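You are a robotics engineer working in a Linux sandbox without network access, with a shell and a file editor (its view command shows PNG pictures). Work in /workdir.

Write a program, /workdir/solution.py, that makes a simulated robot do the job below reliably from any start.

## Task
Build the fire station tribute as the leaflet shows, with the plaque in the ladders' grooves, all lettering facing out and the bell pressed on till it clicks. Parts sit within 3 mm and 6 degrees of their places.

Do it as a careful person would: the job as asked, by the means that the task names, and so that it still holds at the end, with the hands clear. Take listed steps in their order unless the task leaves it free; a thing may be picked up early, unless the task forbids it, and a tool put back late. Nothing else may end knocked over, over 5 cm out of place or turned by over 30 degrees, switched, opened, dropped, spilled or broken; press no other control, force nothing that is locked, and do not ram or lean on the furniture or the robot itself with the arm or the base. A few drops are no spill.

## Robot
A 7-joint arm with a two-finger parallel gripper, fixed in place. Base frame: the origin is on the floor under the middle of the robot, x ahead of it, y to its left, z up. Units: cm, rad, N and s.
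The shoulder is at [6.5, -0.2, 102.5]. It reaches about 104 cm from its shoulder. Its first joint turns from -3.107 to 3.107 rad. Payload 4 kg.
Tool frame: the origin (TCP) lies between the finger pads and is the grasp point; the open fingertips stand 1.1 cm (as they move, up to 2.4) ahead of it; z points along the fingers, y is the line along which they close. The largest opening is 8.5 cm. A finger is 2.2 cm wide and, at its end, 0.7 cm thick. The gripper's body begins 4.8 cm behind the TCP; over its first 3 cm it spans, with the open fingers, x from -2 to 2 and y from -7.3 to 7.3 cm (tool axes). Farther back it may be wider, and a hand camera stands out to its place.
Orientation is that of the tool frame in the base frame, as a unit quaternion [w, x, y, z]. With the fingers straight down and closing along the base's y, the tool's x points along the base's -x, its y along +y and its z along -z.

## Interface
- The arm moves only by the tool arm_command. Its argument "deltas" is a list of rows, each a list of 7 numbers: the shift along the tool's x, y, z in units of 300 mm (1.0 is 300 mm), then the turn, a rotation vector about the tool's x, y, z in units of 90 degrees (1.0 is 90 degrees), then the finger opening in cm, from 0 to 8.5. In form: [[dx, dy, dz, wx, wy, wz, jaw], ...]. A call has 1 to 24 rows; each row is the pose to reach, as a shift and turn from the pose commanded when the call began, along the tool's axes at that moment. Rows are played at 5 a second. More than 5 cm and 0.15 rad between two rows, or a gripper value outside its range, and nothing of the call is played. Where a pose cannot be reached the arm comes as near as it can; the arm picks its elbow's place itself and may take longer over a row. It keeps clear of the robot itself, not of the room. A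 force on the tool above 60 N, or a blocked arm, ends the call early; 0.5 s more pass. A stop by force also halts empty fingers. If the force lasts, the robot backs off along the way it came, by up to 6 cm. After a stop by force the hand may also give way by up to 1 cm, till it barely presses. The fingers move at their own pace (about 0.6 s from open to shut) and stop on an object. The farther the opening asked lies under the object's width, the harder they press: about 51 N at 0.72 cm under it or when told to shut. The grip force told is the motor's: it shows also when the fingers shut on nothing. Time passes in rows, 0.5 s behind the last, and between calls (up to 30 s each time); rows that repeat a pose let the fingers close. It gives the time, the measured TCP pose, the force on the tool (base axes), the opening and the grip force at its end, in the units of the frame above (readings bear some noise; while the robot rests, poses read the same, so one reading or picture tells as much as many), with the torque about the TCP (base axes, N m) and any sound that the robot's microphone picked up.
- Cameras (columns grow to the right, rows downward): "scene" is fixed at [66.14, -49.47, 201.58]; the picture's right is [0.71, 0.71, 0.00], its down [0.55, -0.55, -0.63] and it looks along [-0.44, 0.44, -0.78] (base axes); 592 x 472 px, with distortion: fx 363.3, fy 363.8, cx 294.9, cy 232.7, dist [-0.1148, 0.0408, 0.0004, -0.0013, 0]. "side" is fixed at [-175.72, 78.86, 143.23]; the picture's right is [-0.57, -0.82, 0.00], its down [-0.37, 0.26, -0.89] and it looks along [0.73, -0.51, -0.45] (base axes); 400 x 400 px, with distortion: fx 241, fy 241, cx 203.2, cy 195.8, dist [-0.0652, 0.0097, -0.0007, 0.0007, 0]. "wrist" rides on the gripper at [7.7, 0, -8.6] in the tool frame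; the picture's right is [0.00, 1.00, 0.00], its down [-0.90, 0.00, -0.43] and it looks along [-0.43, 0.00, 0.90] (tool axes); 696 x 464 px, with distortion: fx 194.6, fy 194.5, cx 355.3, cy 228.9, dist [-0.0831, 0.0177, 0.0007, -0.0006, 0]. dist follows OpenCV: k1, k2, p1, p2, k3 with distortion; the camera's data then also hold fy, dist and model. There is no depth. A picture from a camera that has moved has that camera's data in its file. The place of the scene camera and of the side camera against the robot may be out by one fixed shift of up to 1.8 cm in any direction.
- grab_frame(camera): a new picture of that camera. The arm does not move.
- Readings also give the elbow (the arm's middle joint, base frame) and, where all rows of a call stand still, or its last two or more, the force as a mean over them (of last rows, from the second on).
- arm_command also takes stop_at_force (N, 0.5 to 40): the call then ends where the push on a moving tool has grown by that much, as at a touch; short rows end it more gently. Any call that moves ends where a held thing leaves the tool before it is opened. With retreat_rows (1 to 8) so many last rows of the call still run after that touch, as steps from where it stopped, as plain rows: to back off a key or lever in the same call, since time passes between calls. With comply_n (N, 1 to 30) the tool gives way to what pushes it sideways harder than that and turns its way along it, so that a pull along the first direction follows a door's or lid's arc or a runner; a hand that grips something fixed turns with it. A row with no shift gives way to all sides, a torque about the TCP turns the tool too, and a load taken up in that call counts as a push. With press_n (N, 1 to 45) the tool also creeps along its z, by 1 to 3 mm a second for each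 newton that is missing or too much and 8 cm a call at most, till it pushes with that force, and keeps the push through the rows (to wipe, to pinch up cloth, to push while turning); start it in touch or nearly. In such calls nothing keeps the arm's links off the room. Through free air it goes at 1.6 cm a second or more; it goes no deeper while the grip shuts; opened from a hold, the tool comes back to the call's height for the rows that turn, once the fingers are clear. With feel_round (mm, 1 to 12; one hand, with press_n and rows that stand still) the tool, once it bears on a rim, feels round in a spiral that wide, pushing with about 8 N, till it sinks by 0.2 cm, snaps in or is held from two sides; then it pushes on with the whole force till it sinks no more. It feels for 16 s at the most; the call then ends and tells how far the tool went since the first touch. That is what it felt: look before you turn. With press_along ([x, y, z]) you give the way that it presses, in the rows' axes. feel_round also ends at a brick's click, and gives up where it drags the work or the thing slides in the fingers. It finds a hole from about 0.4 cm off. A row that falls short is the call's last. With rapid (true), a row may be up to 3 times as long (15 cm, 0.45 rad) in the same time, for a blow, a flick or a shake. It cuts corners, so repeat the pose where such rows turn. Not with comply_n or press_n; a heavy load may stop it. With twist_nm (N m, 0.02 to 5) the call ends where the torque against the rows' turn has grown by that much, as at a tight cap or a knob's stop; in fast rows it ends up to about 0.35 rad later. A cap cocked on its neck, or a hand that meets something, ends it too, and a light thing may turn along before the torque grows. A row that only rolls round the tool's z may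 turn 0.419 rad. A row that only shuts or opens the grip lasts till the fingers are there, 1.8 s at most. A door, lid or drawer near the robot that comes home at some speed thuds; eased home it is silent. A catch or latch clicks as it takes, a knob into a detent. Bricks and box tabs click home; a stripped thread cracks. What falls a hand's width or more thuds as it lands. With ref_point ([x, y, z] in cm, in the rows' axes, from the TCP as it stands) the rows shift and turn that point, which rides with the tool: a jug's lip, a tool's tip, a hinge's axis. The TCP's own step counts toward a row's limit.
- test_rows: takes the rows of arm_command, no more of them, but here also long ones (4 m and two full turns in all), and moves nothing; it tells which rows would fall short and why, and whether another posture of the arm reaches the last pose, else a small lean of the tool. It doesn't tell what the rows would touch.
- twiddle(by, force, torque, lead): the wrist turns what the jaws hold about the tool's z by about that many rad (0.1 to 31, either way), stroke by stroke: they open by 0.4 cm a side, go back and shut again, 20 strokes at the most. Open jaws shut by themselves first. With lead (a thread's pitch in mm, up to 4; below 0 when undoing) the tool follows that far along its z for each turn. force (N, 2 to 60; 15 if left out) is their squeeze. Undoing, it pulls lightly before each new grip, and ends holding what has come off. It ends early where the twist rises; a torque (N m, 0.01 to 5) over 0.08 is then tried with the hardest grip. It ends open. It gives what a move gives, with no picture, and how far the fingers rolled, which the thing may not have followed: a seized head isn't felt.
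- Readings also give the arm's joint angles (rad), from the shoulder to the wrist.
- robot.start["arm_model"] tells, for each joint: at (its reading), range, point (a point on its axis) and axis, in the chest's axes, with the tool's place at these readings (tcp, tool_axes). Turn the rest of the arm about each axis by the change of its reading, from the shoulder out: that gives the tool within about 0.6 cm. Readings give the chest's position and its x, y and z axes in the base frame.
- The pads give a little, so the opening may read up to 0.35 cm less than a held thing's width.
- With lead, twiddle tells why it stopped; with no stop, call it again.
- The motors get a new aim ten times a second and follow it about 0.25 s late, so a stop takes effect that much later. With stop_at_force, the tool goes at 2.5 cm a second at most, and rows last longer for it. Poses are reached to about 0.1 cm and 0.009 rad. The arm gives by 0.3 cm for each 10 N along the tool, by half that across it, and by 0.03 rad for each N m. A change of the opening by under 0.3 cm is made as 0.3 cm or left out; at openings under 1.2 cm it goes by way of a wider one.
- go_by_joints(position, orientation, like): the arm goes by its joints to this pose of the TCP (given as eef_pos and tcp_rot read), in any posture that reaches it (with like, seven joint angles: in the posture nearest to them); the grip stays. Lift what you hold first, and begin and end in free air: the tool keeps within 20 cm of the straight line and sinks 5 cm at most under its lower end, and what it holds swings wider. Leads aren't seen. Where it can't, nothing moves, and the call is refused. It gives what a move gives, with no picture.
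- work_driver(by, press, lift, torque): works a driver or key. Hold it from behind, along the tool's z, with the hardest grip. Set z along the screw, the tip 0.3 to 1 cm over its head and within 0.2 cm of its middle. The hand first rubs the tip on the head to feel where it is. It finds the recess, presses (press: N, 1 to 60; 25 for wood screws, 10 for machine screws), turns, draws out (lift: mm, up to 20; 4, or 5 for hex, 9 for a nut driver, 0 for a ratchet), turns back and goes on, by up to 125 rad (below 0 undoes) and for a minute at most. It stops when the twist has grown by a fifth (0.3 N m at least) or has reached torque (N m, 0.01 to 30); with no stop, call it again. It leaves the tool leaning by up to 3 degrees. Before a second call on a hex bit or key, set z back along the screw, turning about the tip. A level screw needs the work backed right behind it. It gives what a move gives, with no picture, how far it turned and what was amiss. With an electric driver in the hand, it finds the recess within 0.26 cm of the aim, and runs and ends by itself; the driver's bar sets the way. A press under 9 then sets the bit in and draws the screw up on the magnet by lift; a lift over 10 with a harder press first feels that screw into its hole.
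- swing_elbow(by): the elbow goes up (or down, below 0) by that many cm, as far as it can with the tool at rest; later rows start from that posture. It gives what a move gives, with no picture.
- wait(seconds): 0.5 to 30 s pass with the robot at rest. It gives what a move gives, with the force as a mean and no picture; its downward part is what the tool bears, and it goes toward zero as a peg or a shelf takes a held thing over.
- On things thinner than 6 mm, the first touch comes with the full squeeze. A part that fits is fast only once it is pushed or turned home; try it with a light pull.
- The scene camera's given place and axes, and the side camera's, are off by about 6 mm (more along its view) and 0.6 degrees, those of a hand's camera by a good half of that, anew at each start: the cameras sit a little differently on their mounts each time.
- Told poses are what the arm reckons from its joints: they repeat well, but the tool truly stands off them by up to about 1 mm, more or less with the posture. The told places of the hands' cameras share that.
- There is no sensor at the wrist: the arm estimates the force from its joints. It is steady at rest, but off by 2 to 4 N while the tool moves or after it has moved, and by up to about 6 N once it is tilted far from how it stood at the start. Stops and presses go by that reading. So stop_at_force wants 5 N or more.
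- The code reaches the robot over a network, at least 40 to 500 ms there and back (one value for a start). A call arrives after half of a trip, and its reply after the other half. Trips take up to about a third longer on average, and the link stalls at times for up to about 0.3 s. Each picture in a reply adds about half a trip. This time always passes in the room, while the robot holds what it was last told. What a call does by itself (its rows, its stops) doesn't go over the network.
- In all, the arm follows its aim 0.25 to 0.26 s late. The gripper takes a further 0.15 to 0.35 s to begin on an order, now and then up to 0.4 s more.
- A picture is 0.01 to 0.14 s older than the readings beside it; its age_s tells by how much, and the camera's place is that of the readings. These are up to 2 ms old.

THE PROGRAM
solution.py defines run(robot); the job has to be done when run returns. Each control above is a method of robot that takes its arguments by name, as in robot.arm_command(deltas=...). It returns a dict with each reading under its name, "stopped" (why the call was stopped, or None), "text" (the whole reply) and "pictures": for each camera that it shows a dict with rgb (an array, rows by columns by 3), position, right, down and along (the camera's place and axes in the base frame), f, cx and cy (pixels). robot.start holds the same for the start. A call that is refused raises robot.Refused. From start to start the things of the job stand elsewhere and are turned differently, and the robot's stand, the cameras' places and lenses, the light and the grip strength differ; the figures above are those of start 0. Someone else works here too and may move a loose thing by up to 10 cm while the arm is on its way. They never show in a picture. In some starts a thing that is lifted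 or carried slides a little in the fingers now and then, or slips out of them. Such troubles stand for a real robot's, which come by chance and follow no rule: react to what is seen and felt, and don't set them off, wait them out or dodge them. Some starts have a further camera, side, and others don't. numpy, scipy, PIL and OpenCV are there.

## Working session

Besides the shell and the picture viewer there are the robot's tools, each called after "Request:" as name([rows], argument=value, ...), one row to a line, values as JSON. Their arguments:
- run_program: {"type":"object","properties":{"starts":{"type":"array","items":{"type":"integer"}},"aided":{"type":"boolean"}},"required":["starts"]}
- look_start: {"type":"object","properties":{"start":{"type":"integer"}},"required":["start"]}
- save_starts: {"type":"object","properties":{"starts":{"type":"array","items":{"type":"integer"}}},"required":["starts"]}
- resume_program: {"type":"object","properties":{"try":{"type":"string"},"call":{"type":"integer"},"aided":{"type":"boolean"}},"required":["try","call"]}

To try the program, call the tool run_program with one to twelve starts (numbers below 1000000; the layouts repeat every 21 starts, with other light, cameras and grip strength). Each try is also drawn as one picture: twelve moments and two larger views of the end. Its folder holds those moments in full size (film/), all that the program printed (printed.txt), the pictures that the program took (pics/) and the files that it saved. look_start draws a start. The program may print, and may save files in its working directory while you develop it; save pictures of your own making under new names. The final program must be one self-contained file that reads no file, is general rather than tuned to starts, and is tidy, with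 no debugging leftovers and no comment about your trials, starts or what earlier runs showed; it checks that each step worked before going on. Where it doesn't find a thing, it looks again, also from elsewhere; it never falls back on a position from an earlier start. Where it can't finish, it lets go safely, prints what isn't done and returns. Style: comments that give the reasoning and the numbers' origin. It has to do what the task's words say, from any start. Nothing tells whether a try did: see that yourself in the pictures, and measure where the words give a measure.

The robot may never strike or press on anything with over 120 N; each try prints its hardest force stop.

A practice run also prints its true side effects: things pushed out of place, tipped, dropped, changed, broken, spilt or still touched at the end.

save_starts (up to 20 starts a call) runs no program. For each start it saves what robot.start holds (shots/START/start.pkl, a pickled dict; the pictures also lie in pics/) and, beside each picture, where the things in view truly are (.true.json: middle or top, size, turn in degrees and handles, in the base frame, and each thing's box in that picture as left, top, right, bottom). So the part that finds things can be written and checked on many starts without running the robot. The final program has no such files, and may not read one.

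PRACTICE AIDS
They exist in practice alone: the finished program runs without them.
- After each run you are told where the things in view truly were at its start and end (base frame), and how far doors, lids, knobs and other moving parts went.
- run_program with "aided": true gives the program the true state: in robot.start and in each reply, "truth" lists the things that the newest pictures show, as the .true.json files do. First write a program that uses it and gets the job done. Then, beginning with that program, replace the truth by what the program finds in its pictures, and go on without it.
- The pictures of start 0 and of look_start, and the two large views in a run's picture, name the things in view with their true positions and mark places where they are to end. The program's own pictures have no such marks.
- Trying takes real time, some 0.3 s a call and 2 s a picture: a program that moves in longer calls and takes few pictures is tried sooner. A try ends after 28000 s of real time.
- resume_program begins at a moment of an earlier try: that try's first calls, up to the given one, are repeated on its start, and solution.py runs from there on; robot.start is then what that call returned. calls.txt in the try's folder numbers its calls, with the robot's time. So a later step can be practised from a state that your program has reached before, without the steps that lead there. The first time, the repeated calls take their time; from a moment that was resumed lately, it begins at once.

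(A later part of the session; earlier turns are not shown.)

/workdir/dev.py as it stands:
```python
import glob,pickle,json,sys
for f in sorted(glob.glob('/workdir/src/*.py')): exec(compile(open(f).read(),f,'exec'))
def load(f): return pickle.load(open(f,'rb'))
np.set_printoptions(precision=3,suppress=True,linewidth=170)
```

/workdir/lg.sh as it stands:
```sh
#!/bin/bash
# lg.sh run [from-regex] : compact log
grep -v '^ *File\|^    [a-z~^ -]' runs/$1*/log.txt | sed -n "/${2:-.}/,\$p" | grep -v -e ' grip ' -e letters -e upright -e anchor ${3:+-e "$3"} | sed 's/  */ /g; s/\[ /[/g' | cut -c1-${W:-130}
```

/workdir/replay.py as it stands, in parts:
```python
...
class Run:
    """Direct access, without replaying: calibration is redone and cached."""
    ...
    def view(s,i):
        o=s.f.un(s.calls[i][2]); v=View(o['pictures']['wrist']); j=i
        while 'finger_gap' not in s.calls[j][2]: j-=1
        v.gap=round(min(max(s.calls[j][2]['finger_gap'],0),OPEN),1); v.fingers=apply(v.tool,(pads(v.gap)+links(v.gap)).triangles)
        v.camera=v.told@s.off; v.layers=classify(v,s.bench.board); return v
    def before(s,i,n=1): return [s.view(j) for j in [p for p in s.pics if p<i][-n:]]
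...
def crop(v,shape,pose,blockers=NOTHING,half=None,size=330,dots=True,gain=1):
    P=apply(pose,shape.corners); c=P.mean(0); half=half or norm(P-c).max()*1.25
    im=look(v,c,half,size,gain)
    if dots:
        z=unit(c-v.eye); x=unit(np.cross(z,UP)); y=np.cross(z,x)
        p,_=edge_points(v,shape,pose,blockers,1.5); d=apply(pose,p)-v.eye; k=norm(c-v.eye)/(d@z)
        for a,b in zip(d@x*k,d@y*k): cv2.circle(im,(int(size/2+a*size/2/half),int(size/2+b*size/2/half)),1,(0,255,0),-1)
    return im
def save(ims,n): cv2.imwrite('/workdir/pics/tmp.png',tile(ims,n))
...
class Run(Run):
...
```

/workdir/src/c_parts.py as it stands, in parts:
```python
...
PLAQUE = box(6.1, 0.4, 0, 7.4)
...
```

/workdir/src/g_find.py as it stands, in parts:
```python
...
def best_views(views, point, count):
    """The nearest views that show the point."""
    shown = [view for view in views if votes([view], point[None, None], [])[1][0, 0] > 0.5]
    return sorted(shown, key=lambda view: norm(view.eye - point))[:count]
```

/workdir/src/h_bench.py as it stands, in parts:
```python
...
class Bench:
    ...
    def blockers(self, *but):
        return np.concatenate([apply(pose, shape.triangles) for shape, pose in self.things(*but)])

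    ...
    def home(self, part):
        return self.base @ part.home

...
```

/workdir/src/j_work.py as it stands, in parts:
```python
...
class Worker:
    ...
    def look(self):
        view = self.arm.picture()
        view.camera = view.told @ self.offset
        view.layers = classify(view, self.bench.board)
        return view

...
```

Request:
run_program(starts=[21,22,23,25,26,27,28,29,30,31], aided=true)

```text
start 21: the program ran to its end; ended at 877 s after 385 calls; force stops 0; side effects: none; picture: runs/021_start21/film.png
truly, at the start (base frame, cm): black name plate middle [33.8, 62.8, 76.4], turned -45.0 degrees; gold name plate middle [23.9, 52.9, 76.4], turned -45.0 degrees; white name plate middle [28.8, 57.8, 76.4], turned -45.0 degrees; gold number two block middle [15.5, 53.2, 75.6], turned -93.0 degrees; gold number four block middle [62.8, 21.1, 75.6], turned 107.0 degrees; grooved model ladder middle [64.9, 37.3, 79.7], turned -45.0 degrees; grooved model ladder middle [70.2, 32.0, 79.7], turned -45.0 degrees; finished plaque middle [61.4, 28.2, 78.6], turned -45.0 degrees; red top beam middle [52.3, 16.1, 75.9], turned -50.0 degrees; yellow model hydrant middle [34.3, 67.1, 77.6], turned 33.0 degrees; gold model bell middle [35.3, 38.7, 76.3], turned 127.0 degrees; blue project board middle [46.2, 43.4, 75.1], turned -45.0 degrees
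truly, at the end (base frame, cm): black name plate middle [41.7, 48.1, 76.9], turned -105.0 degrees; gold name plate middle [43.6, 40.8, 76.9], turned -45.0 degrees; white name plate middle [51.0, 38.9, 76.9], turned 15.0 degrees; gold number two block middle [44.9, 44.4, 78.2], turned -45.0 degrees; gold number four block middle [47.2, 42.1, 78.2], turned -46.0 degrees; grooved model ladder middle [52.9, 44.6, 81.3], turned 135.0 degrees; grooved model ladder middle [47.4, 50.1, 81.3], turned -45.0 degrees; finished plaque middle [50.2, 47.3, 81.6], turned -45.0 degrees; red top beam middle [50.1, 47.4, 86.5], turned 135.0 degrees; yellow model hydrant middle [43.9, 48.5, 80.0], turned -46.0 degrees; gold model bell middle [50.1, 47.4, 88.3], turned -145.0 degrees; large red hexagon base middle [49.0, 46.2, 76.4], turned -45.0 degrees; blue project board middle [46.2, 43.4, 75.1], turned -45.0 degrees; leaflet middle [63.3, 69.3, 87.3], turned -49.0 degrees
cpu 48 {'hover': 12, 'lower': 14}

start 22: the program ran to its end; ended at 2229 s after 1041 calls; force stops 0; side effects: none; picture: runs/021_start22/film.png
truly, at the start (base frame, cm): black name plate middle [30.3, 59.3, 76.4], turned -45.0 degrees; gold name plate middle [20.4, 49.4, 76.4], turned -45.0 degrees; white name plate middle [25.3, 54.3, 76.4], turned -45.0 degrees; gold number two block middle [21.1, 38.5, 75.6], turned -108.0 degrees; gold number four block middle [56.6, 16.0, 75.6], turned 31.0 degrees; grooved model ladder middle [61.4, 33.8, 79.7], turned -45.0 degrees; grooved model ladder middle [66.7, 28.5, 79.7], turned -45.0 degrees; finished plaque middle [57.8, 24.6, 78.6], turned -45.0 degrees; red top beam middle [38.6, 21.5, 75.9], turned 118.0 degrees; yellow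 model hydrant middle [27.9, 67.4, 77.6], turned -115.0 degrees; gold model bell middle [68.6, 24.0, 76.3], turned 28.0 degrees; blue project board middle [42.6, 39.8, 75.1], turned -45.0 degrees; large red hexagon base middle [45.5, 42.6, 76.4], turned -45.0 degrees
truly, at the end (base frame, cm): black name plate middle [38.1, 44.7, 76.9], turned -105.0 degrees; gold name plate middle [36.5, 36.2, 75.1], turned -48.0 degrees; white name plate middle [31.7, 49.3, 75.1], turned -38.0 degrees; gold number two block middle [41.4, 40.8, 78.2], turned -45.0 degrees; gold number four block middle [43.7, 38.5, 78.2], turned -45.0 degrees; grooved model ladder middle [43.8, 46.6, 81.3], turned -45.0 degrees; grooved model ladder middle [49.4, 41.0, 81.3], turned 135.0 degrees; finished plaque middle [57.8, 24.7, 78.6], turned -45.0 degrees; red top beam middle [46.6, 43.8, 86.5], turned -45.0 degrees; yellow model hydrant middle [40.5, 45.2, 80.0], turned -164.0 degrees; gold model bell middle [46.6, 43.8, 88.3], turned 105.0 degrees; large red hexagon base middle [45.5, 42.6, 76.4], turned -45.0 degrees; blue project board middle [42.6, 39.8, 75.1], turned -45.0 degrees; leaflet middle [65.0, 62.1, 87.3], turned -52.0 degrees
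cpu 210 {'STUCK': 3, 'lost': 12, 'dropped': 7, 'gauge': 3, 'missed': 16, 'hover': 14, 'lower': 19}

start 23: the program ran to its end; ended at 864 s after 407 calls; force stops 0; side effects: none; picture: runs/021_start23/film.png
truly, at the start (base frame, cm): black name plate middle [33.8, 62.8, 76.4], turned -45.0 degrees; gold name plate middle [23.9, 52.9, 76.4], turned -45.0 degrees; white name plate middle [28.8, 57.8, 76.4], turned -45.0 degrees; gold number two block middle [19.1, 59.8, 75.6], turned 109.0 degrees; gold number four block middle [24.7, 40.6, 75.3], turned -28.0 degrees; grooved model ladder middle [64.9, 37.3, 79.7], turned -45.0 degrees; grooved model ladder middle [70.2, 32.0, 79.7], turned -45.0 degrees; finished plaque middle [61.4, 28.2, 78.6], turned -45.0 degrees; red top beam middle [44.6, 31.1, 75.9], turned -70.0 degrees; yellow model hydrant middle [32.8, 71.8, 77.6], turned -147.0 degrees; gold model bell middle [55.5, 18.0, 76.3], turned 95.0 degrees
truly, at the end (base frame, cm): black name plate middle [41.7, 48.2, 76.9], turned -105.0 degrees; gold name plate middle [43.6, 40.9, 76.9], turned -45.0 degrees; white name plate middle [51.0, 38.9, 76.9], turned 15.0 degrees; gold number two block middle [44.9, 44.4, 78.2], turned -45.0 degrees; gold number four block middle [47.2, 42.1, 78.2], turned -45.0 degrees; grooved model ladder middle [47.4, 50.1, 81.3], turned -45.0 degrees; grooved model ladder middle [52.9, 44.6, 81.3], turned 135.0 degrees; finished plaque middle [50.1, 47.2, 81.6], turned -45.0 degrees; red top beam middle [50.1, 47.4, 86.5], turned -45.0 degrees; yellow model hydrant middle [44.2, 48.5, 80.0], turned 74.0 degrees; gold model bell middle [50.1, 47.4, 88.3], turned -72.0 degrees; large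 red hexagon base middle [49.0, 46.2, 76.4], turned -45.0 degrees; blue project board middle [46.2, 43.4, 75.1], turned -45.0 degrees; leaflet middle [66.7, 67.7, 87.3], turned -40.0 degrees
truly, parts that move: brown kit box left front ear turns from 90 (shut) to 0 (open) degrees: -0 at the start, -0 to -0 on the way, -0 at the end
cpu 57 {'gauge': 1, 'hover': 13, 'lower': 17}

start 25: the program ran to its end; ended at 770 s after 353 calls; force stops 0; side effects: none; picture: runs/021_start25/film.png
truly, at the start (base frame, cm): black name plate middle [37.3, 52.2, 76.4], turned -45.0 degrees; gold name plate middle [27.4, 42.3, 76.4], turned -45.0 degrees; white name plate middle [32.4, 47.2, 76.4], turned -45.0 degrees; gold number two block middle [29.2, 34.6, 75.6], turned 177.0 degrees; gold number four block middle [40.3, 46.0, 75.6], turned 90.0 degrees; grooved model ladder middle [68.4, 26.7, 79.7], turned -45.0 degrees; grooved model ladder middle [73.8, 21.4, 79.7], turned -45.0 degrees; finished plaque middle [64.9, 17.5, 78.6], turned -45.0 degrees; red top beam middle [57.6, 11.5, 75.9], turned -75.0 degrees; yellow model hydrant middle [40.9, 54.0, 77.6], turned -91.0 degrees; gold model bell middle [34.6, 25.5, 76.3], turned 171.0 degrees; blue project board middle [49.7, 32.7, 75.1], turned -45.0 degrees; large red hexagon base middle [52.5, 35.6, 76.4], turned -45.0 degrees
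truly, at the end (base frame, cm): black name plate middle [45.2, 37.6, 76.9], turned -105.0 degrees; gold name plate middle [47.2, 30.2, 76.9], turned -45.0 degrees; white name plate middle [54.5, 28.2, 76.9], turned 15.0 degrees; gold number two block middle [48.5, 33.8, 78.2], turned -45.0 degrees; gold number four block middle [50.7, 31.5, 78.2], turned -45.0 degrees; grooved model ladder middle [50.9, 39.5, 81.3], turned -45.0 degrees; grooved model ladder middle [56.5, 34.0, 81.3], turned 135.0 degrees; finished plaque middle [53.7, 36.8, 81.6], turned -45.0 degrees; red top beam middle [53.7, 36.7, 86.5], turned 135.0 degrees; yellow model hydrant middle [47.5, 37.9, 80.0], turned -44.0 degrees; gold model bell middle [53.7, 36.7, 88.3], turned -112.0 degrees; large red hexagon base middle [52.5, 35.6, 76.4], turned -45.0 degrees; blue project board middle [49.7, 32.7, 75.1], turned -45.0 degrees; leaflet middle [77.3, 47.6, 87.3], turned -42.0 degrees
cpu 46 {'hover': 11, 'lower': 13}

start 26: the program ran to its end; ended at 726 s after 355 calls; force stops 0; side effects: none; picture: runs/021_start26/film.png
truly, at the start (base frame, cm): black name plate middle [30.3, 59.3, 76.4], turned -45.0 degrees; gold name plate middle [20.4, 49.4, 76.4], turned -45.0 degrees; white name plate middle [25.3, 54.3, 76.4], turned -45.0 degrees; gold number two block middle [42.2, 20.6, 75.6], turned -2.0 degrees; gold number four block middle [75.5, 29.4, 75.6], turned -39.0 degrees; grooved model ladder middle [61.4, 33.8, 79.7], turned -45.0 degrees; grooved model ladder middle [66.7, 28.5, 79.7], turned -45.0 degrees; finished plaque middle [57.8, 24.6, 78.6], turned -45.0 degrees; red top beam middle [57.8, 28.6, 75.9], turned -43.0 degrees; yellow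 model hydrant middle [19.5, 41.5, 77.6], turned -38.0 degrees; gold model bell middle [47.4, 18.0, 76.3], turned 36.0 degrees
truly, at the end (base frame, cm): black name plate middle [38.2, 44.7, 76.9], turned -105.0 degrees; gold name plate middle [40.1, 37.3, 76.9], turned -45.0 degrees; white name plate middle [47.5, 35.3, 76.9], turned 15.0 degrees; gold number two block middle [41.3, 40.9, 78.2], turned -45.0 degrees; gold number four block middle [43.6, 38.5, 78.2], turned -44.0 degrees; grooved model ladder middle [43.8, 46.6, 81.3], turned -45.0 degrees; grooved model ladder middle [49.4, 41.1, 81.3], turned 135.0 degrees; finished plaque middle [46.7, 43.8, 81.6], turned -45.0 degrees; red top beam middle [46.6, 43.8, 86.5], turned 135.0 degrees; yellow model hydrant middle [40.7, 45.0, 80.0], turned 75.0 degrees; gold model bell middle [46.6, 43.8, 88.3], turned -127.0 degrees; large red hexagon base middle [45.5, 42.6, 76.4], turned -45.0 degrees; blue project board middle [42.6, 39.8, 75.1], turned -45.0 degrees; leaflet middle [62.8, 59.1, 87.3], turned -46.0 degrees
cpu 58 {'hover': 11, 'lower': 13}

start 27: the program ran to its end; ended at 1052 s after 475 calls; force stops 0; side effects: none; picture: runs/021_start27/film.png
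truly, at the start (base frame, cm): black name plate middle [30.3, 52.2, 76.4], turned -45.0 degrees; gold name plate middle [20.4, 42.3, 76.4], turned -45.0 degrees; white name plate middle [25.3, 47.2, 76.4], turned -45.0 degrees; gold number two block middle [19.2, 54.1, 75.6], turned -128.0 degrees; gold number four block middle [32.9, 45.2, 75.6], turned -144.0 degrees; grooved model ladder middle [61.4, 26.7, 79.7], turned -45.0 degrees; grooved model ladder middle [66.7, 21.4, 79.7], turned -45.0 degrees; finished plaque middle [57.8, 17.5, 78.6], turned -45.0 degrees; red top beam middle [52.4, 9.3, 75.9], turned -105.0 degrees; yellow model hydrant middle [15.8, 48.6, 77.6], turned -177.0 degrees; gold model bell middle [62.4, 11.2, 76.3], turned 57.0 degrees; large red hexagon base middle [45.5, 35.6, 76.4], turned -45.0 degrees; blue project board middle [42.6, 32.7, 75.1], turned -45.0 degrees
truly, at the end (base frame, cm): black name plate middle [38.1, 37.6, 76.9], turned -105.0 degrees; gold name plate middle [40.1, 30.2, 76.9], turned -45.0 degrees; white name plate middle [47.4, 28.2, 76.9], turned 16.0 degrees; gold number two block middle [41.4, 33.7, 78.2], turned -45.0 degrees; gold number four block middle [43.7, 31.5, 78.2], turned -45.0 degrees; grooved model ladder middle [49.4, 33.9, 81.3], turned 135.0 degrees; grooved model ladder middle [43.9, 39.5, 81.3], turned -45.0 degrees; finished plaque middle [46.6, 36.6, 81.6], turned -45.0 degrees; red top beam middle [46.7, 36.8, 86.5], turned -45.0 degrees; yellow model hydrant middle [40.5, 38.1, 80.0], turned -165.0 degrees; gold model bell middle [46.7, 36.8, 88.3], turned -83.0 degrees; large red hexagon base middle [45.5, 35.6, 76.4], turned -45.0 degrees; blue project board middle [42.6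, 32.7, 75.1], turned -45.0 degrees; leaflet middle [67.5, 50.4, 87.3], turned -49.0 degrees
truly, parts that move: brown kit box left front ear turns from 90 (shut) to 0 (open) degrees: -0 at the start, -0 to -0 on the way, -0 at the end
cpu 116 {'lost': 2, 'dropped': 2, 'gauge': 2, 'feel': 1, 'hover': 14, 'lower': 19}

start 28: the program ran to its end; ended at 856 s after 366 calls; force stops 0; side effects: none; picture: runs/021_start28/film.png
truly, at the start (base frame, cm): black name plate middle [30.3, 52.2, 76.4], turned -45.0 degrees; gold name plate middle [20.4, 42.3, 76.4], turned -45.0 degrees; white name plate middle [25.3, 47.2, 76.4], turned -45.0 degrees; gold number two block middle [23.4, 53.4, 75.6], turned -116.0 degrees; gold number four block middle [41.8, 11.1, 75.6], turned -165.0 degrees; grooved model ladder middle [61.4, 26.7, 79.7], turned -45.0 degrees; grooved model ladder middle [66.7, 21.4, 79.7], turned -45.0 degrees; finished plaque middle [57.8, 17.5, 78.6], turned -45.0 degrees; red top beam middle [36.7, 20.0, 75.9], turned -44.0 degrees; yellow model hydrant middle [36.5, 56.0, 77.6], turned 86.0 degrees; gold model bell middle [54.0, 7.4, 76.3], turned -138.0 degrees; blue project board middle [42.6, 32.7, 75.1], turned -45.0 degrees; large red hexagon base middle [45.5, 35.6, 76.4], turned -45.0 degrees
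truly, at the end (base frame, cm): black name plate middle [38.1, 37.5, 76.9], turned -105.0 degrees; gold name plate middle [40.1, 30.2, 76.9], turned -45.0 degrees; white name plate middle [47.4, 28.3, 76.9], turned 15.0 degrees; gold number two block middle [41.4, 33.7, 78.2], turned -44.0 degrees; gold number four block middle [43.6, 31.4, 78.2], turned -44.0 degrees; grooved model ladder middle [43.8, 39.5, 81.3], turned -45.0 degrees; grooved model ladder middle [49.4, 34.0, 81.3], turned 135.0 degrees; finished plaque middle [46.6, 36.7, 81.6], turned -45.0 degrees; red top beam middle [46.6, 36.7, 86.5], turned 135.0 degrees; yellow model hydrant middle [40.5, 38.1, 80.0], turned -167.0 degrees; gold model bell middle [46.6, 36.7, 88.3], turned -32.0 degrees; large red hexagon base middle [45.5, 35.6, 76.4], turned -45.0 degrees; blue project board middle [42.6, 32.8, 75.1], turned -45.0 degrees; leaflet middle [65.9, 53.7, 87.3], turned -50.0 degrees
cpu 46 {'feel': 1, 'hover': 11, 'lower': 14}

start 29: the program ran to its end; ended at 1962 s after 801 calls; force stops 0; side effects: none; picture: runs/021_start29/film.png
truly, at the start (base frame, cm): black name plate middle [44.4, 59.3, 76.4], turned -45.0 degrees; gold name plate middle [34.5, 49.4, 76.4], turned -45.0 degrees; white name plate middle [39.4, 54.3, 76.4], turned -45.0 degrees; gold number two block middle [35.8, 53.0, 75.6], turned -43.0 degrees; gold number four block middle [69.5, 11.7, 75.6], turned -162.0 degrees; grooved model ladder middle [75.5, 33.8, 79.7], turned -45.0 degrees; grooved model ladder middle [80.8, 28.5, 79.7], turned -45.0 degrees; finished plaque middle [72.0, 24.6, 78.6], turned -45.0 degrees; red top beam middle [62.9, 16.5, 75.9], turned 45.0 degrees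; yellow model hydrant middle [50.6, 25.2, 77.6], turned -153.0 degrees; gold model bell middle [57.8, 18.5, 76.3], turned -67.0 degrees
truly, at the end (base frame, cm): black name plate middle [52.2, 44.6, 76.9], turned -106.0 degrees; gold name plate middle [54.2, 37.3, 76.9], turned -46.0 degrees; white name plate middle [61.4, 35.2, 76.9], turned 14.0 degrees; gold number two block middle [55.4, 40.8, 78.2], turned -45.0 degrees; gold number four block middle [57.7, 38.5, 78.2], turned -46.0 degrees; grooved model ladder middle [63.4, 40.9, 81.3], turned 135.0 degrees; grooved model ladder middle [58.3, 54.0, 75.4], turned 96.0 degrees; finished plaque middle [58.1, 42.0, 78.9], turned -45.0 degrees; red top beam middle [63.2, 43.5, 79.1], turned -46.0 degrees; yellow model hydrant middle [54.8, 45.0, 80.0], turned 77.0 degrees; gold model bell middle [59.9, 43.6, 80.5], turned 62.0 degrees; large red hexagon base middle [59.6, 42.6, 76.4], turned -46.0 degrees; blue project board middle [56.8, 39.8, 75.1], turned -45.0 degrees; leaflet middle [77.6, 63.8, 87.3], turned -41.0 degrees
truly, parts that move: brown kit box left front ear turns from 90 (shut) to 0 (open) degrees: -0 at the start, -0 to -0 on the way, -0 at the end
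cpu 722 {'STUCK': 3, 'lost': 15, 'gauge': 2, 'hover': 15, 'lower': 22}

start 30: the program ran to its end; ended at 789 s after 358 calls; force stops 0; side effects: none; picture: runs/021_start30/film.png
truly, at the start (base frame, cm): black name plate middle [26.7, 62.8, 76.4], turned -45.0 degrees; gold name plate middle [16.8, 52.9, 76.4], turned -45.0 degrees; white name plate middle [21.8, 57.8, 76.4], turned -45.0 degrees; gold number two block middle [31.9, 56.3, 75.6], turned 26.0 degrees; gold number four block middle [53.8, 21.0, 75.6], turned -54.0 degrees; grooved model ladder middle [57.8, 37.3, 79.7], turned -45.0 degrees; grooved model ladder middle [63.1, 32.0, 79.7], turned -45.0 degrees; finished plaque middle [54.3, 28.2, 78.6], turned -45.0 degrees; red top beam middle [31.3, 35.6, 75.9], turned -45.0 degrees; yellow model hydrant middle [14.3, 64.1, 77.6], turned -11.0 degrees; gold model bell middle [60.9, 20.9, 76.3], turned 85.0 degrees; blue project board middle [39.1, 43.4, 75.1], turned -45.0 degrees; large red hexagon base middle [41.9, 46.2, 76.4], turned -45.0 degrees
truly, at the end (base frame, cm): black name plate middle [34.6, 48.2, 76.9], turned -105.0 degrees; gold name plate middle [36.5, 40.8, 76.9], turned -45.0 degrees; white name plate middle [43.9, 38.9, 76.9], turned 15.0 degrees; gold number two block middle [37.8, 44.4, 78.2], turned -45.0 degrees; gold number four block middle [40.2, 42.1, 78.2], turned -45.0 degrees; grooved model ladder middle [40.3, 50.1, 81.3], turned -45.0 degrees; grooved model ladder middle [45.8, 44.6, 81.3], turned 135.0 degrees; finished plaque middle [43.1, 47.4, 81.6], turned -45.0 degrees; red top beam middle [43.1, 47.3, 86.5], turned 135.0 degrees; yellow model hydrant middle [37.0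, 48.8, 80.0], turned -164.0 degrees; gold model bell middle [43.1, 47.3, 88.3], turned 53.0 degrees; large red hexagon base middle [41.9, 46.2, 76.4], turned -45.0 degrees; blue project board middle [39.1, 43.4, 75.1], turned -45.0 degrees; leaflet middle [63.4, 60.6, 87.3], turned -40.0 degrees
cpu 63 {'lost': 1, 'hover': 11, 'lower': 11}

start 31: the program ran to its end; ended at 1010 s after 491 calls; force stops 0; side effects: none; picture: runs/021_start31/film.png
truly, at the start (base frame, cm): black name plate middle [33.8, 62.8, 76.4], turned -45.0 degrees; gold name plate middle [23.9, 52.9, 76.4], turned -45.0 degrees; white name plate middle [28.8, 57.8, 76.4], turned -45.0 degrees; gold number two block middle [30.0, 61.0, 75.6], turned -122.0 degrees; gold number four block middle [47.4, 25.2, 75.6], turned -134.0 degrees; grooved model ladder middle [64.9, 37.3, 79.7], turned -45.0 degrees; grooved model ladder middle [70.2, 32.0, 79.7], turned -45.0 degrees; finished plaque middle [61.4, 28.2, 78.6], turned -45.0 degrees; red top beam middle [58.0, 32.7, 75.9], turned -137.0 degrees; yellow model hydrant middle [39.0, 65.2, 77.6], turned -60.0 degrees; gold model bell middle [42.7, 32.4, 76.3], turned -47.0 degrees
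truly, at the end (base frame, cm): black name plate middle [41.7, 48.2, 76.9], turned -105.0 degrees; gold name plate middle [43.6, 40.9, 76.9], turned -45.0 degrees; white name plate middle [50.9, 38.8, 76.9], turned 16.0 degrees; gold number two block middle [44.9, 44.4, 78.2], turned -45.0 degrees; gold number four block middle [47.2, 42.1, 78.2], turned -45.0 degrees; grooved model ladder middle [47.4, 50.1, 81.3], turned -45.0 degrees; grooved model ladder middle [52.9, 44.6, 81.3], turned 135.0 degrees; finished plaque middle [50.2, 47.3, 81.6], turned -45.0 degrees; red top beam middle [50.1, 47.4, 86.5], turned -45.0 degrees; yellow model hydrant middle [44.0, 48.7, 80.0], turned -167.0 degrees; gold model bell middle [50.1, 47.4, 88.3], turned -13.0 degrees; large red hexagon base middle [49.0, 46.2, 76.4], turned -45.0 degrees; blue project board middle [46.2, 43.4, 75.1], turned -45.0 degrees; leaflet middle [69.1, 61.7, 87.3], turned -45.0 degrees
cpu 61 {'lost': 1, 'gauge': 3, 'hover': 15, 'lower': 23}
```

```bash
cd /workdir; ./lg.sh 021_start22 "gold name" 'examine' | W=150 cut -c1-140 | awk 'NR<=62'
```

```text
 238 gold name pl seen err[-0.1 0.09 -0.07] yaw-0 tilt0 off=[-22.51 -5.44 -0.5 -0. 0. -0.08]
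 242 gold name pl before err[-0.08 0.09 -0.07] yaw1 tilt0 met=0.68 w=5 lean=0.24
 247 event heard=None stopped=stopped in row 13: the held thing left the tool; the commanded pose is guard=None
 247 gold name pl dropped 
 247 gold name pl lost lost=['gold name plate']
 271 gold name pl lost lost=['gold name plate']
 295 gold name pl seen err[-16.07 13.02 1.03] yaw-177 tilt90 off=[-22.19 -5.58 -0.7 -1.24 3.95 179.41]
 300 gold name pl before err[-16.06 13.05 1.03] yaw-178 tilt90 met=0.42 w=5 lean=2.68
 303 gold name pl missed stopped=None
 311 gold name pl seen err[-16.12 13.11 1.06] yaw-177 tilt90 off=[-22.31 -5.55 -0.66 -0.14 3.99 179.84]
 316 gold name pl before err[-16.14 13.12 1.06] yaw-177 tilt90 met=0.43 w=5 lean=2.65
 319 gold name pl missed stopped=None
 327 gold name pl seen err[-16.16 13.12 1.06] yaw-177 tilt90 off=[-22.38 -5.56 -0.67 1.11 3.91 179.91]
 332 gold name pl before err[-16.18 13.15 1.06] yaw-177 tilt90 met=0.43 w=5 lean=2.46
 335 gold name pl missed stopped=None
 343 gold name pl seen err[-16.18 13.14 1.04] yaw-177 tilt90 off=[-22.4 -5.56 -0.69 1.26 3.76 179.8 ]
 348 gold name pl before err[-16.2 13.17 1.04] yaw-177 tilt90 met=0.44 w=5 lean=2.58
 351 gold name pl missed stopped=None
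 359 gold name pl seen err[-16.16 13.15 1.04] yaw-177 tilt90 off=[-22.39 -5.54 -0.68 -0.98 -3.21 -179.93]
 364 gold name pl before err[-16.19 13.16 1.04] yaw-176 tilt90 met=0.44 w=5 lean=2.07
 367 gold name pl missed stopped=None
 375 gold name pl seen err[-16.16 13.14 1.07] yaw-177 tilt90 off=[-22.39 -5.53 -0.66 -1.19 -2.99 -179.97]
 380 gold name pl before err[-16.16 13.16 1.07] yaw-177 tilt90 met=0.44 w=5 lean=1.93
 383 gold name pl missed stopped=None
 391 gold name pl seen err[-16.15 13.14 1.05] yaw-177 tilt90 off=[-22.38 -5.53 -0.67 -1.01 -2.78 -179.93]
 396 gold name pl before err[-16.15 13.16 1.05] yaw-177 tilt90 met=0.43 w=5 lean=1.71
 399 gold name pl missed stopped=None
 407 gold name pl seen err[-16.14 13.16 1.09] yaw-177 tilt90 off=[-22.38 -5.51 -0.64 0.84 2.64 179.84]
 412 gold name pl before err[-16.2 13.13 1.09] yaw-177 tilt90 met=0.44 w=5 lean=1.88
 415 gold name pl missed stopped=None
 423 gold name pl seen err[-16.19 13.15 1.08] yaw-177 tilt90 off=[-22.42 -5.56 -0.65 1.13 3.62 179.76]
 428 gold name pl before err[-16.2 13.17 1.08] yaw-177 tilt90 met=0.45 w=5 lean=2.44
 431 gold name pl missed stopped=None
 439 gold name pl seen err[-16.17 13.14 1.06] yaw-177 tilt90 off=[-22.41 -5.55 -0.67 1.5 3.26 179.74]
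 444 gold name pl before err[-16.19 13.14 1.06] yaw-177 tilt90 met=0.45 w=5 lean=2.29
 447 gold name pl missed stopped=None
 455 gold name pl seen err[-16.17 13.15 1.09] yaw-177 tilt90 off=[-22.41 -5.54 -0.64 1.39 3.36 179.74]
 460 gold name pl before err[-16.2 13.13 1.09] yaw-176 tilt90 met=0.45 w=5 lean=2.05
 463 gold name pl missed stopped=None
 465 gold name pl STUCK why=the gold name plate didn't go into its place
 472 white name p seen err[-0.07 0.15 -0.07] yaw0 tilt0 off=[-16.44 24.07 -0.5 0. -0. -59.91]
 476 white name p before err[-0.07 0.1 -0.07] yaw-0 tilt0 met=0.62 w=5 lean=0.23
 481 event heard=None stopped=stopped in row 8: the held thing left the tool; the commanded pose is guard=None
 481 white name p dropped 
 481 white name p lost lost=['white name plate']
 505 white name p seen err[4.97 -12.92 -1.32] yaw-20 tilt0 off=[-11.62 3. -0.25 -79.92 49.18 -49.18]
 505 white name p STUCK why=found no way to take the white name plate
 511 digit 2 seen err[-0.1 0.1 -0.07] yaw-1 tilt0 off=[-12.68 -16. -2.6 -0. -0. -63.77]
 515 digit 2 before err[-0.09 0.08 -0.07] yaw-0 tilt0 met=0.65 w=3.4 lean=0.03
 522 digit 2 hover err[-0. 0.09 -0.07] yaw-0 tilt0 met=0.58 d=[0.01 0.41 -0.09]
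 527 digit 2 lower height=0.04 stopped=False off=[0.02 0.01 0.05 -0.22 -0.12 0.01]
 534 digit 2 seen err[-0.02 0.18 -0.07] yaw-0 tilt0 off=[-0.02 0.03 0. 0. 0. -0.27]
 538 digit 4 seen err[-0.07 0.14 -0.07] yaw-0 tilt0 off=[25.09 -6.76 -2.6 0. -0. 75.86]
 542 digit 4 before err[-0.09 0.12 -0.07] yaw-0 tilt0 met=0.71 w=3.4 lean=0.17
 547 event heard=None stopped=stopped in row 9: the held thing left the tool; the commanded pose is guard=None
 547 digit 4 dropped 
 547 digit 4 lost lost=['digit 4']
 570 digit 4 seen err[-0.06 0.19 -0.07] yaw-1 tilt0 off=[17.29 -3.34 -2.6 0. -0. 11.33]
 574 digit 4 before err[-0.08 0.14 -0.07] yaw0 tilt0 met=0.67 w=2.5 lean=0.17
 581 digit 4 lower height=-0.01 stopped=True off=[-0.08 0.06 -0.01 0.06 0.05 -0.06]
 588 digit 4 seen err[-0.04 0.16 -0.07] yaw-0 tilt0 off=[25.38 -8.72 -2.6 -0. -0. -29.36]
 593 digit 4 before err[-0.07 0.14 -0.07] yaw-1 tilt0 met=0.8 w=3.4 lean=0.04
```

```bash
cd /workdir; ./lg.sh 021_start29 "left ladd" 'examine' | awk 'NR<=32'
```

```text
 224 left ladder seen err[-0.02 -0.01 -0.04] yaw2 tilt0 off=[28.92 3.35 -1.6 -0. 0.01 1.58]
 229 left ladder before err[-0.04 -0.01 -0.04] yaw1 tilt0 met=0.67 w=2.2 lean=29.99
 236 left ladder hover err[-0.03 -0.03 -0.13] yaw1 tilt0 met=0.4 d=[0.01 -0.2 0.02]
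 239 left ladder lower height=-0.05 stopped=False off=[0.07 0.05 -0.05 0.39 -0.08 -0.1 ]
 246 left ladder seen err[-0.07 0.05 -0.04] yaw2 tilt0 off=[0.06 0.02 0. -0. 0.01 0.44]
 251 right ladder seen err[-0.03 0.06 -0.04] yaw0 tilt0 off=[-13.66 -3.38 -1.6 0.01 0. -179.95]
 255 right ladder before err[-0.04 -0. -0.04] yaw-0 tilt0 met=0.58 w=2.2 lean=15.22
 262 right ladder hover err[-0.07 -0.01 -0.07] yaw-0 tilt1 met=0.45 d=[0.03 0.46 -0.01]
 267 right ladder lower height=1.28 stopped=True off=[-0.01 0.03 1.29 0.13 -0.08 -0.21]
 274 right ladder lower height=1.39 stopped=True off=[0.02 0.09 1.4 0.39 -0.1 0.05]
 284 right ladder lower height=1.62 stopped=True off=[-0.07 -0.03 1.63 0.09 0.41 -0.04]
 288 right ladder lower height=1.66 stopped=True off=[0.01 -0.03 1.66 -0.39 -0.11 -0.26]
 290 right ladder gauge err[-0.13 -0.07 -0.04] yaw-0 tilt0 d=[0.09 -0.09 -0. -0. -0. -0.49]
 296 right ladder hover err[-0.09 -0.1 -0.01] yaw0 tilt0 met=0.49 d=[0.02 0.16 -0.01]
 301 right ladder lower height=1.36 stopped=True off=[0. -0.02 1.36 -0.06 -0.11 0.05]
 309 right ladder lower height=1.46 stopped=True off=[0.02 0.09 1.46 0.09 -0.07 0.21]
 313 right ladder lower height=0.04 stopped=False off=[-0.01 0.05 0.04 0.25 0.01 0.11]
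 319 right ladder seen err[-0.08 0.03 -0.04] yaw1 tilt0 off=[-0.03 -0.04 0. 0.01 0. -179.65]
 323 right ladder before err[-0.08 0.01 -0.04] yaw0 tilt0 met=0.5 w=1 lean=0.32
 330 right ladder hover err[-0.11 0.02 -0.05] yaw0 tilt0 met=0.43 d=[0.01 0.03 0.01]
 335 right ladder lower height=-0.02 stopped=False off=[0.05 -0.01 -0.02 0.14 -0.1 -0.08]
 341 right ladder seen err[-0.12 0.01 -0.04] yaw1 tilt0 off=[-0.01 -0.01 0. 0. -0.01 0.36]
 346 plaque seen err[-0.1 0.05 -0.04] yaw-0 tilt0 off=[21.49 -5.28 -3. -0. 0.01 0.43]
 350 plaque before err[-0.08 0.04 -0.04] yaw0 tilt0 met=0.77 w=0.4 lean=0.15
 357 plaque hover err[-0.09 0.09 -0.05] yaw0 tilt0 met=0.48 d=[-0. 0.2 -0.05]
 365 plaque lower height=0.0 stopped=False off=[0.02 0. 0.01 0.16 -0.04 0.12]
 372 plaque seen err[0.19 -0.23 -0.04] yaw1 tilt0 off=[0.39 0.08 0. -0. 0.01 0.21]
 376 plaque before err[0.21 -0.21 -0.04] yaw-3 tilt0 met=0.37 w=0.4 lean=0.12
 382 plaque hover err[0.15 -0.27 0. ] yaw0 tilt0 met=0.43 d=[-0. -0.03 -0.28]
 385 plaque lower height=0.01 stopped=False off=[-0.06 0.05 0.01 0.26 0.09 0.23]
 392 plaque lost lost=['plaque']
 415 plaque lost lost=['plaque']
```

```bash
cd /workdir; ./lg.sh 021_start22 "593 digit" 'examine' | cut -c1-120 | grep -v 'before\|hover\|lower\|event' | awk 'NR<=50'; ./lg.sh 021_start29 "385 plaque" | awk 'NR<=26' | cut -c1-120
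```

```text
 611 digit 4 seen err[-0.1 0.17 -0.07] yaw0 tilt0 off=[0.03 0.04 0. 0. -0. 0.42]
 616 hydrant seen err[-0.09 0.1 -0.02] yaw-3 tilt0 off=[-24.56 6.87 -2.4 0. -0. -72.62]
 626 hydrant dropped 
 626 hydrant lost lost=['hydrant']
 649 hydrant seen err[-0.06 0.09 -0.03] yaw3 tilt92 off=[-7.43 2.88 -1.08 64.79 -62.7 17.1 ]
 655 hydrant missed stopped=stopped in row 8: the force on the tool changed by as much as was asked; the commanded pose 
 663 hydrant seen err[-0.13 0.09 0.05] yaw2 tilt92 off=[-7.31 3.49 -1.05 56.44 -71.64 10.78]
 670 hydrant missed stopped=stopped in row 10: the force on the tool changed by as much as was asked; the commanded pose
 678 hydrant seen err[-0.14 0.09 0.08] yaw2 tilt92 off=[-7.34 3.51 -1.01 57.4 -70.75 10.54]
 684 hydrant missed stopped=stopped in row 10: the force on the tool changed by as much as was asked; the commanded pose
 692 hydrant seen err[-0.15 0.1 0.05] yaw3 tilt92 off=[-7.35 3.5 -1.07 58.18 -69.54 9.05]
 699 hydrant missed stopped=stopped in row 1: the held thing left the tool; the commanded pose is now the measured one
 707 hydrant lost lost=['hydrant']
 730 hydrant seen err[-0.14 0.23 0.19] yaw-176 tilt92 off=[-5.67 6.91 -1.1 -37.69 -104.25 104.25]
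 753 hydrant seen err[-0.24 0.31 -0.02] yaw119 tilt0 off=[-0.01 0.07 0. 0. -0. -120.25]
 772 hydrant seen err[-0.13 -0.07 -0.02] yaw117 tilt0 off=[-0. 0.08 0. 0. -0. -1.73]
 777 left ladder seen err[-0.07 0.12 -0.07] yaw0 tilt0 off=[21.43 3.43 -1.6 0. -0. 0.54]
 824 left ladder seen err[-0.02 0.21 -0.07] yaw1 tilt0 off=[-0.03 0.04 0. 0. 0. 1.28]
 829 right ladder seen err[-0.06 0.11 -0.07] yaw2 tilt0 off=[-21.13 -3.42 -1.6 0. -0. -177.82]
 849 right ladder gauge err[0.01 0.05 -0.08] yaw0 tilt0 d=[-0.08 -0.04 0. -0. 0. 0.07]
 858 right ladder dropped 
 858 right ladder lost lost=['right ladder']
 881 right ladder seen err[-0.05 0.15 -0.07] yaw-1 tilt0 off=[-0.05 -0.05 0. -0.01 -0. -1.4 ]
 886 plaque seen err[-0.04 0.15 -0.07] yaw-1 tilt0 off=[21.49 -5.59 -3. 0.01 0. -0.56]
 909 plaque gauge err[-0.02 0.31 -0.08] yaw0 tilt3 d=[0.01 0.06 -0. -0. 0. 0.11]
 913 plaque dropped 
 913 plaque lost lost=['plaque']
 937 plaque seen err[-0.03 0.18 -0.07] yaw-0 tilt90 off=[27.15 -14.85 -2.8 90. -0.96 -0.96]
 955 plaque seen err[-0.06 0.15 -0.07] yaw180 tilt90 off=[34.04 -18.73 -2.8 50.02 -93.15 -93.15]
 977 plaque seen err[-0.04 0.12 -0.07] yaw-1 tilt180 off=[21.46 -5.58 4.4 180. -1. 0. ]
 977 plaque STUCK why=found no way to take the plaque
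 982 beam seen err[-0.06 0.14 -0.07] yaw-0 tilt0 off=[10.11 -21.42 -10.6 0. 0. 162.78]
1007 beam seen err[-0.03 0.16 -0.07] yaw-0 tilt0 off=[0.02 0.08 0. 0. -0. -0.42]
1011 bell seen err[-0.05 0.2 -0.1 ] yaw-150 tilt0 off=[29.52 1.59 -12. -0. 0. -76.74]
1026 bell press force=[1.4 0. 5.5] clicks=0 off=[0.05 0.01 0. 0. 0. -0. ]
1027 bell press force=[1.4 0. 9.5] clicks=0 off=[0.05 -0.02 0.01 -0.02 0.26 0.1 ]
1028 bell press force=[0.8 0.4 12.2] clicks=0 off=[0.05 0.02 0.02 -0.07 0.35 0.1 ]
1029 bell press force=[1.1 0.1 16.2] clicks=0 off=[0.04 0.01 0.03 -0.19 0.55 0.16]
1030 bell press force=[1. 0.2 19.3] clicks=0 off=[0.04 0.01 0.04 -0.09 0.61 0.16]
1031 bell press force=[1.2 -0.1 23. ] clicks=0 off=[0.08 0.04 0.04 -0.2 0.81 0.16]
1032 bell press force=[2. 0.3 25.5] clicks=0 off=[0.05 0.01 0.06 -0.32 1.01 0.16]
1033 bell press force=[1.5 -0.7 28.3] clicks=1 off=[-0. -0.01 0.14 -0.32 1.01 0.16]
1034 bell eased force=[2.2 0.3 2.9] off=[-0.02 0.01 0.11 0. 0. -0. ]
1041 bell seen err[-0.02 0.15 -0.04] yaw-150 tilt0 off=[-0.03 0.15 0.06 2.85 2.17 -0.14]
 385 plaque lower height=0.01 stopped=False off=[-0.06 0.05 0.01 0.26 0.09 0.23]
 392 plaque examine met=0.19
 392 plaque lost lost=['plaque']
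 411 plaque examine met=0.39
 415 plaque examine met=0.24
 415 plaque lost lost=['plaque']
 434 plaque examine met=0.37
 439 plaque examine met=0.27
 439 plaque lost lost=['plaque']
 458 plaque examine met=0.4
 463 plaque examine met=0.23
 463 plaque lost lost=['plaque']
 482 plaque examine met=0.37
 487 plaque examine met=0.14
 487 plaque lost lost=['plaque']
 506 plaque examine met=0.36
 511 plaque examine met=0.22
 511 plaque STUCK why=can't find the plaque
 517 beam examine met=0.72
 517 beam seen err[-0.1 -0.02 -0.04] yaw0 tilt0 off=[20.91 -17.56 -10.6 0. 0.01 90.75]
 521 beam before err[-0.1 -0.05 -0.04] yaw0 tilt0 met=0.75 w=1.8 lean=0.07
 528 beam hover err[-0.05 0.05 0.01] yaw1 tilt0 met=0.52 d=[0.01 -0.47 0. ]
 535 beam lower height=0.0 stopped=False off=[-0.06 0.03 0.01 -0.08 -0.03 0.18]
 542 beam examine met=0.11
 542 beam lost lost=['plaque', 'beam']
 561 plaque examine met=0.3
```

```bash
cd /workdir; for s in 23 27 31; do echo == $s; ./lg.sh 021_start$s . 'examine' | grep -B4 -A1 'gauge\|dropped' | grep -v 'before\|^--' | cut -c1-118; done
```

```text
== 23
 78 gold name pl hover err[-0.12 -0.03 -0.08] yaw0 tilt0 met=0.51 d=[-0.03 -0.02 0.18]
 80 gold name pl lower height=0.54 stopped=True off=[-0.01 -0.02 0.55 -0.07 -0.1 -0.06]
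 87 gold name pl lower height=0.87 stopped=True off=[0.02 0.02 0.87 -0.03 0.01 -0.21]
 91 gold name pl lower height=-0.03 stopped=True off=[-0.05 0.01 -0.03 -0.03 0.01 -0.21]
 93 gold name pl gauge err[-0.08 -0.01 -0.02] yaw0 tilt0 d=[-0.06 0.12 -0. -0. -0. 0.04]
 99 gold name pl hover err[-0.05 0. 0.02] yaw0 tilt0 met=0.56 d=[0.01 -0.06 0.01]
== 27
 78 gold name pl hover err[0. -0.12 0.21] yaw0 tilt0 met=0.23 d=[-0.01 0.81 -0.29]
 80 gold name pl lower height=0.21 stopped=True off=[0.01 0.01 0.21 -0.09 -0.07 -0.09]
 84 gold name pl lower height=0.23 stopped=True off=[0. 0.01 0.24 -0.03 -0.22 -0.1 ]
 86 gold name pl gauge err[0.01 0. 0. ] yaw0 tilt0 d=[0. 0.02 0. 0. -0. 0.09]
 92 gold name pl hover err[0.04 -0.1 -0.02] yaw0 tilt0 met=0.45 d=[-0. -0.07 0.23]
 96 gold name pl lower height=0.39 stopped=True off=[0.01 0.02 0.39 0.12 -0.18 -0.06]
 100 gold name pl lower height=0.38 stopped=True off=[-0.02 -0. 0.38 0.05 -0.03 -0.06]
 102 gold name pl gauge err[0.07 0.02 0. ] yaw0 tilt0 d=[-0.03 0.01 0. 0. -0. 0.25]
 108 gold name pl hover err[0.07 -0.1 0.03] yaw0 tilt0 met=0.48 d=[0. -0.11 -0.13]
 198 digit 4 seen err[0.04 -0.03 0. ] yaw-0 tilt0 off=[-0.01 0.07 0. 0. 0.01 -0.29]
 203 hydrant seen err[-0.07 -0.3 0.05] yaw116 tilt0 off=[-24.88 -9.95 -2.4 0. 0.01 -16.1 ]
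 212 event heard=None stopped=stopped in row 8: the held thing left the tool; the commanded pose is guard=None
 212 hydrant dropped 
 212 hydrant lost lost=['hydrant']
 283 left ladder seen err[0.2 -0.04 -0. ] yaw1 tilt0 off=[-0.04 0.11 0. 0. 0.01 1. ]
 288 right ladder seen err[0.03 -0.07 0. ] yaw1 tilt0 off=[-13.56 -3.32 -1.6 0.01 -0. -179.49]
 297 event heard=None stopped=stopped in row 9: the held thing left the tool; the commanded pose is guard=None
 297 right ladder dropped 
 297 right ladder lost lost=['right ladder']
== 31
 52 black name p hover err[-0.01 -0.01 -0.04] yaw0 tilt1 met=0.39 d=[0. 0.11 0.02]
 59 black name p lower height=0.57 stopped=True off=[-0.05 -0.01 0.57 -0.05 0.03 -0.32]
 65 black name p lower height=0.92 stopped=True off=[-0.02 0.07 0.93 0.16 0.17 0.03]
 69 black name p lower height=-0.02 stopped=True off=[0.01 -0.04 -0.01 -0.13 -0.21 -0.09]
 71 black name p gauge err[0.04 0.05 -0.04] yaw0 tilt0 d=[-0.08 -0.02 -0. 0. -0. 0.35]
 77 black name p hover err[0.05 0.03 0.24] yaw-0 tilt0 met=0.15 d=[-0. 0.25 -0.05]
 85 black name p lower height=0.26 stopped=True off=[-0.02 -0.01 0.27 -0.26 -0.11 -0.03]
 89 black name p lower height=0.27 stopped=True off=[0.04 -0.04 0.28 -0.26 -0.11 -0.03]
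 91 black name p gauge err[0.03 -0.01 -0.04] yaw-0 tilt0 d=[-0.01 -0.01 -0. -0. 0. -0.27]
 97 black name p hover err[0.03 -0.04 0. ] yaw-0 tilt0 met=0.4 d=[-0.01 -0.03 0.2 ]
 188 digit 2 hover err[0.08 0.05 0.12] yaw-0 tilt0 met=0.37 d=[0.01 0.14 0.1 ]
 190 digit 2 lower height=0.26 stopped=True off=[0.02 0.01 0.26 0.16 -0.06 0.24]
 199 digit 2 lower height=0.59 stopped=True off=[-0.02 0.07 0.59 -0.14 0.06 -0.02]
 203 digit 2 lower height=0.23 stopped=True off=[-0.02 -0.14 0.23 0.01 0. -0.17]
 205 digit 2 gauge err[0.03 0.01 -0.04] yaw-0 tilt0 d=[-0.04 -0.12 -0. 0. 0. -0.01]
 211 digit 2 hover err[0.04 -0. -0.02] yaw-0 tilt0 met=0.61 d=[-0.01 0.25 0.2 ]
```

```bash
cd /workdir; grep -n 'plaque' runs/021_start22/log.txt | sed -n '/dropped/,$p' | grep 'letters\|upright\|seen' | cut -c1-110 | sed 's/  */ /g'; cat > q.py <<'E'
from replay import *
ims=[]
def near(r,n,pt,k=2,half=7,size=330):
    vs=[r.view(i) for i in r.pics if n-25<i<=n]
    return [look(v,np.array(pt),half,size) for v in best_views(vs,np.array(pt),k)]
r=Run('021_start22',271); ims+=near(r,268,[36.5,36.2,75.1])
r=Run('021_start22',505); ims+=near(r,505,[31.7,49.3,75.1],1)
r=Run('021_start22',649); ims+=near(r,649,r.part.centre,1)
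r=Run('021_start29',372); ims+=[crop(v,PLAQUE,r.part.pose,r.bench.blockers(r.part)) for v in r.before(372,2)]
r=Run('021_start29',392); ims+=[crop(v,PLAQUE,r.bench.home(r.part),dots=False,half=8) for v in r.before(392,2)]
save(ims,4)
E
python q.py
```

```text
310: 937 plaque letters front=4.0 back=0.59
311: 937 plaque seen err[-0.03 0.18 -0.07] yaw-0 tilt90 off=[ 27.15 -14.85 -2.8 90. -0.96 -0
316: 955 plaque letters front=4.0 back=0.62
317: 955 plaque seen err[-0.06 0.15 -0.07] yaw180 tilt90 off=[ 34.04 -18.73 -2.8 50.02 -93.15 -9
323: 977 plaque letters front=14.82 back=1.24
324: 977 plaque upright upright=0.38 inverted=0.95
325: 977 plaque seen err[-0.04 0.12 -0.07] yaw-1 tilt180 off=[ 21.46 -5.58 4.4 180. -1. 
```

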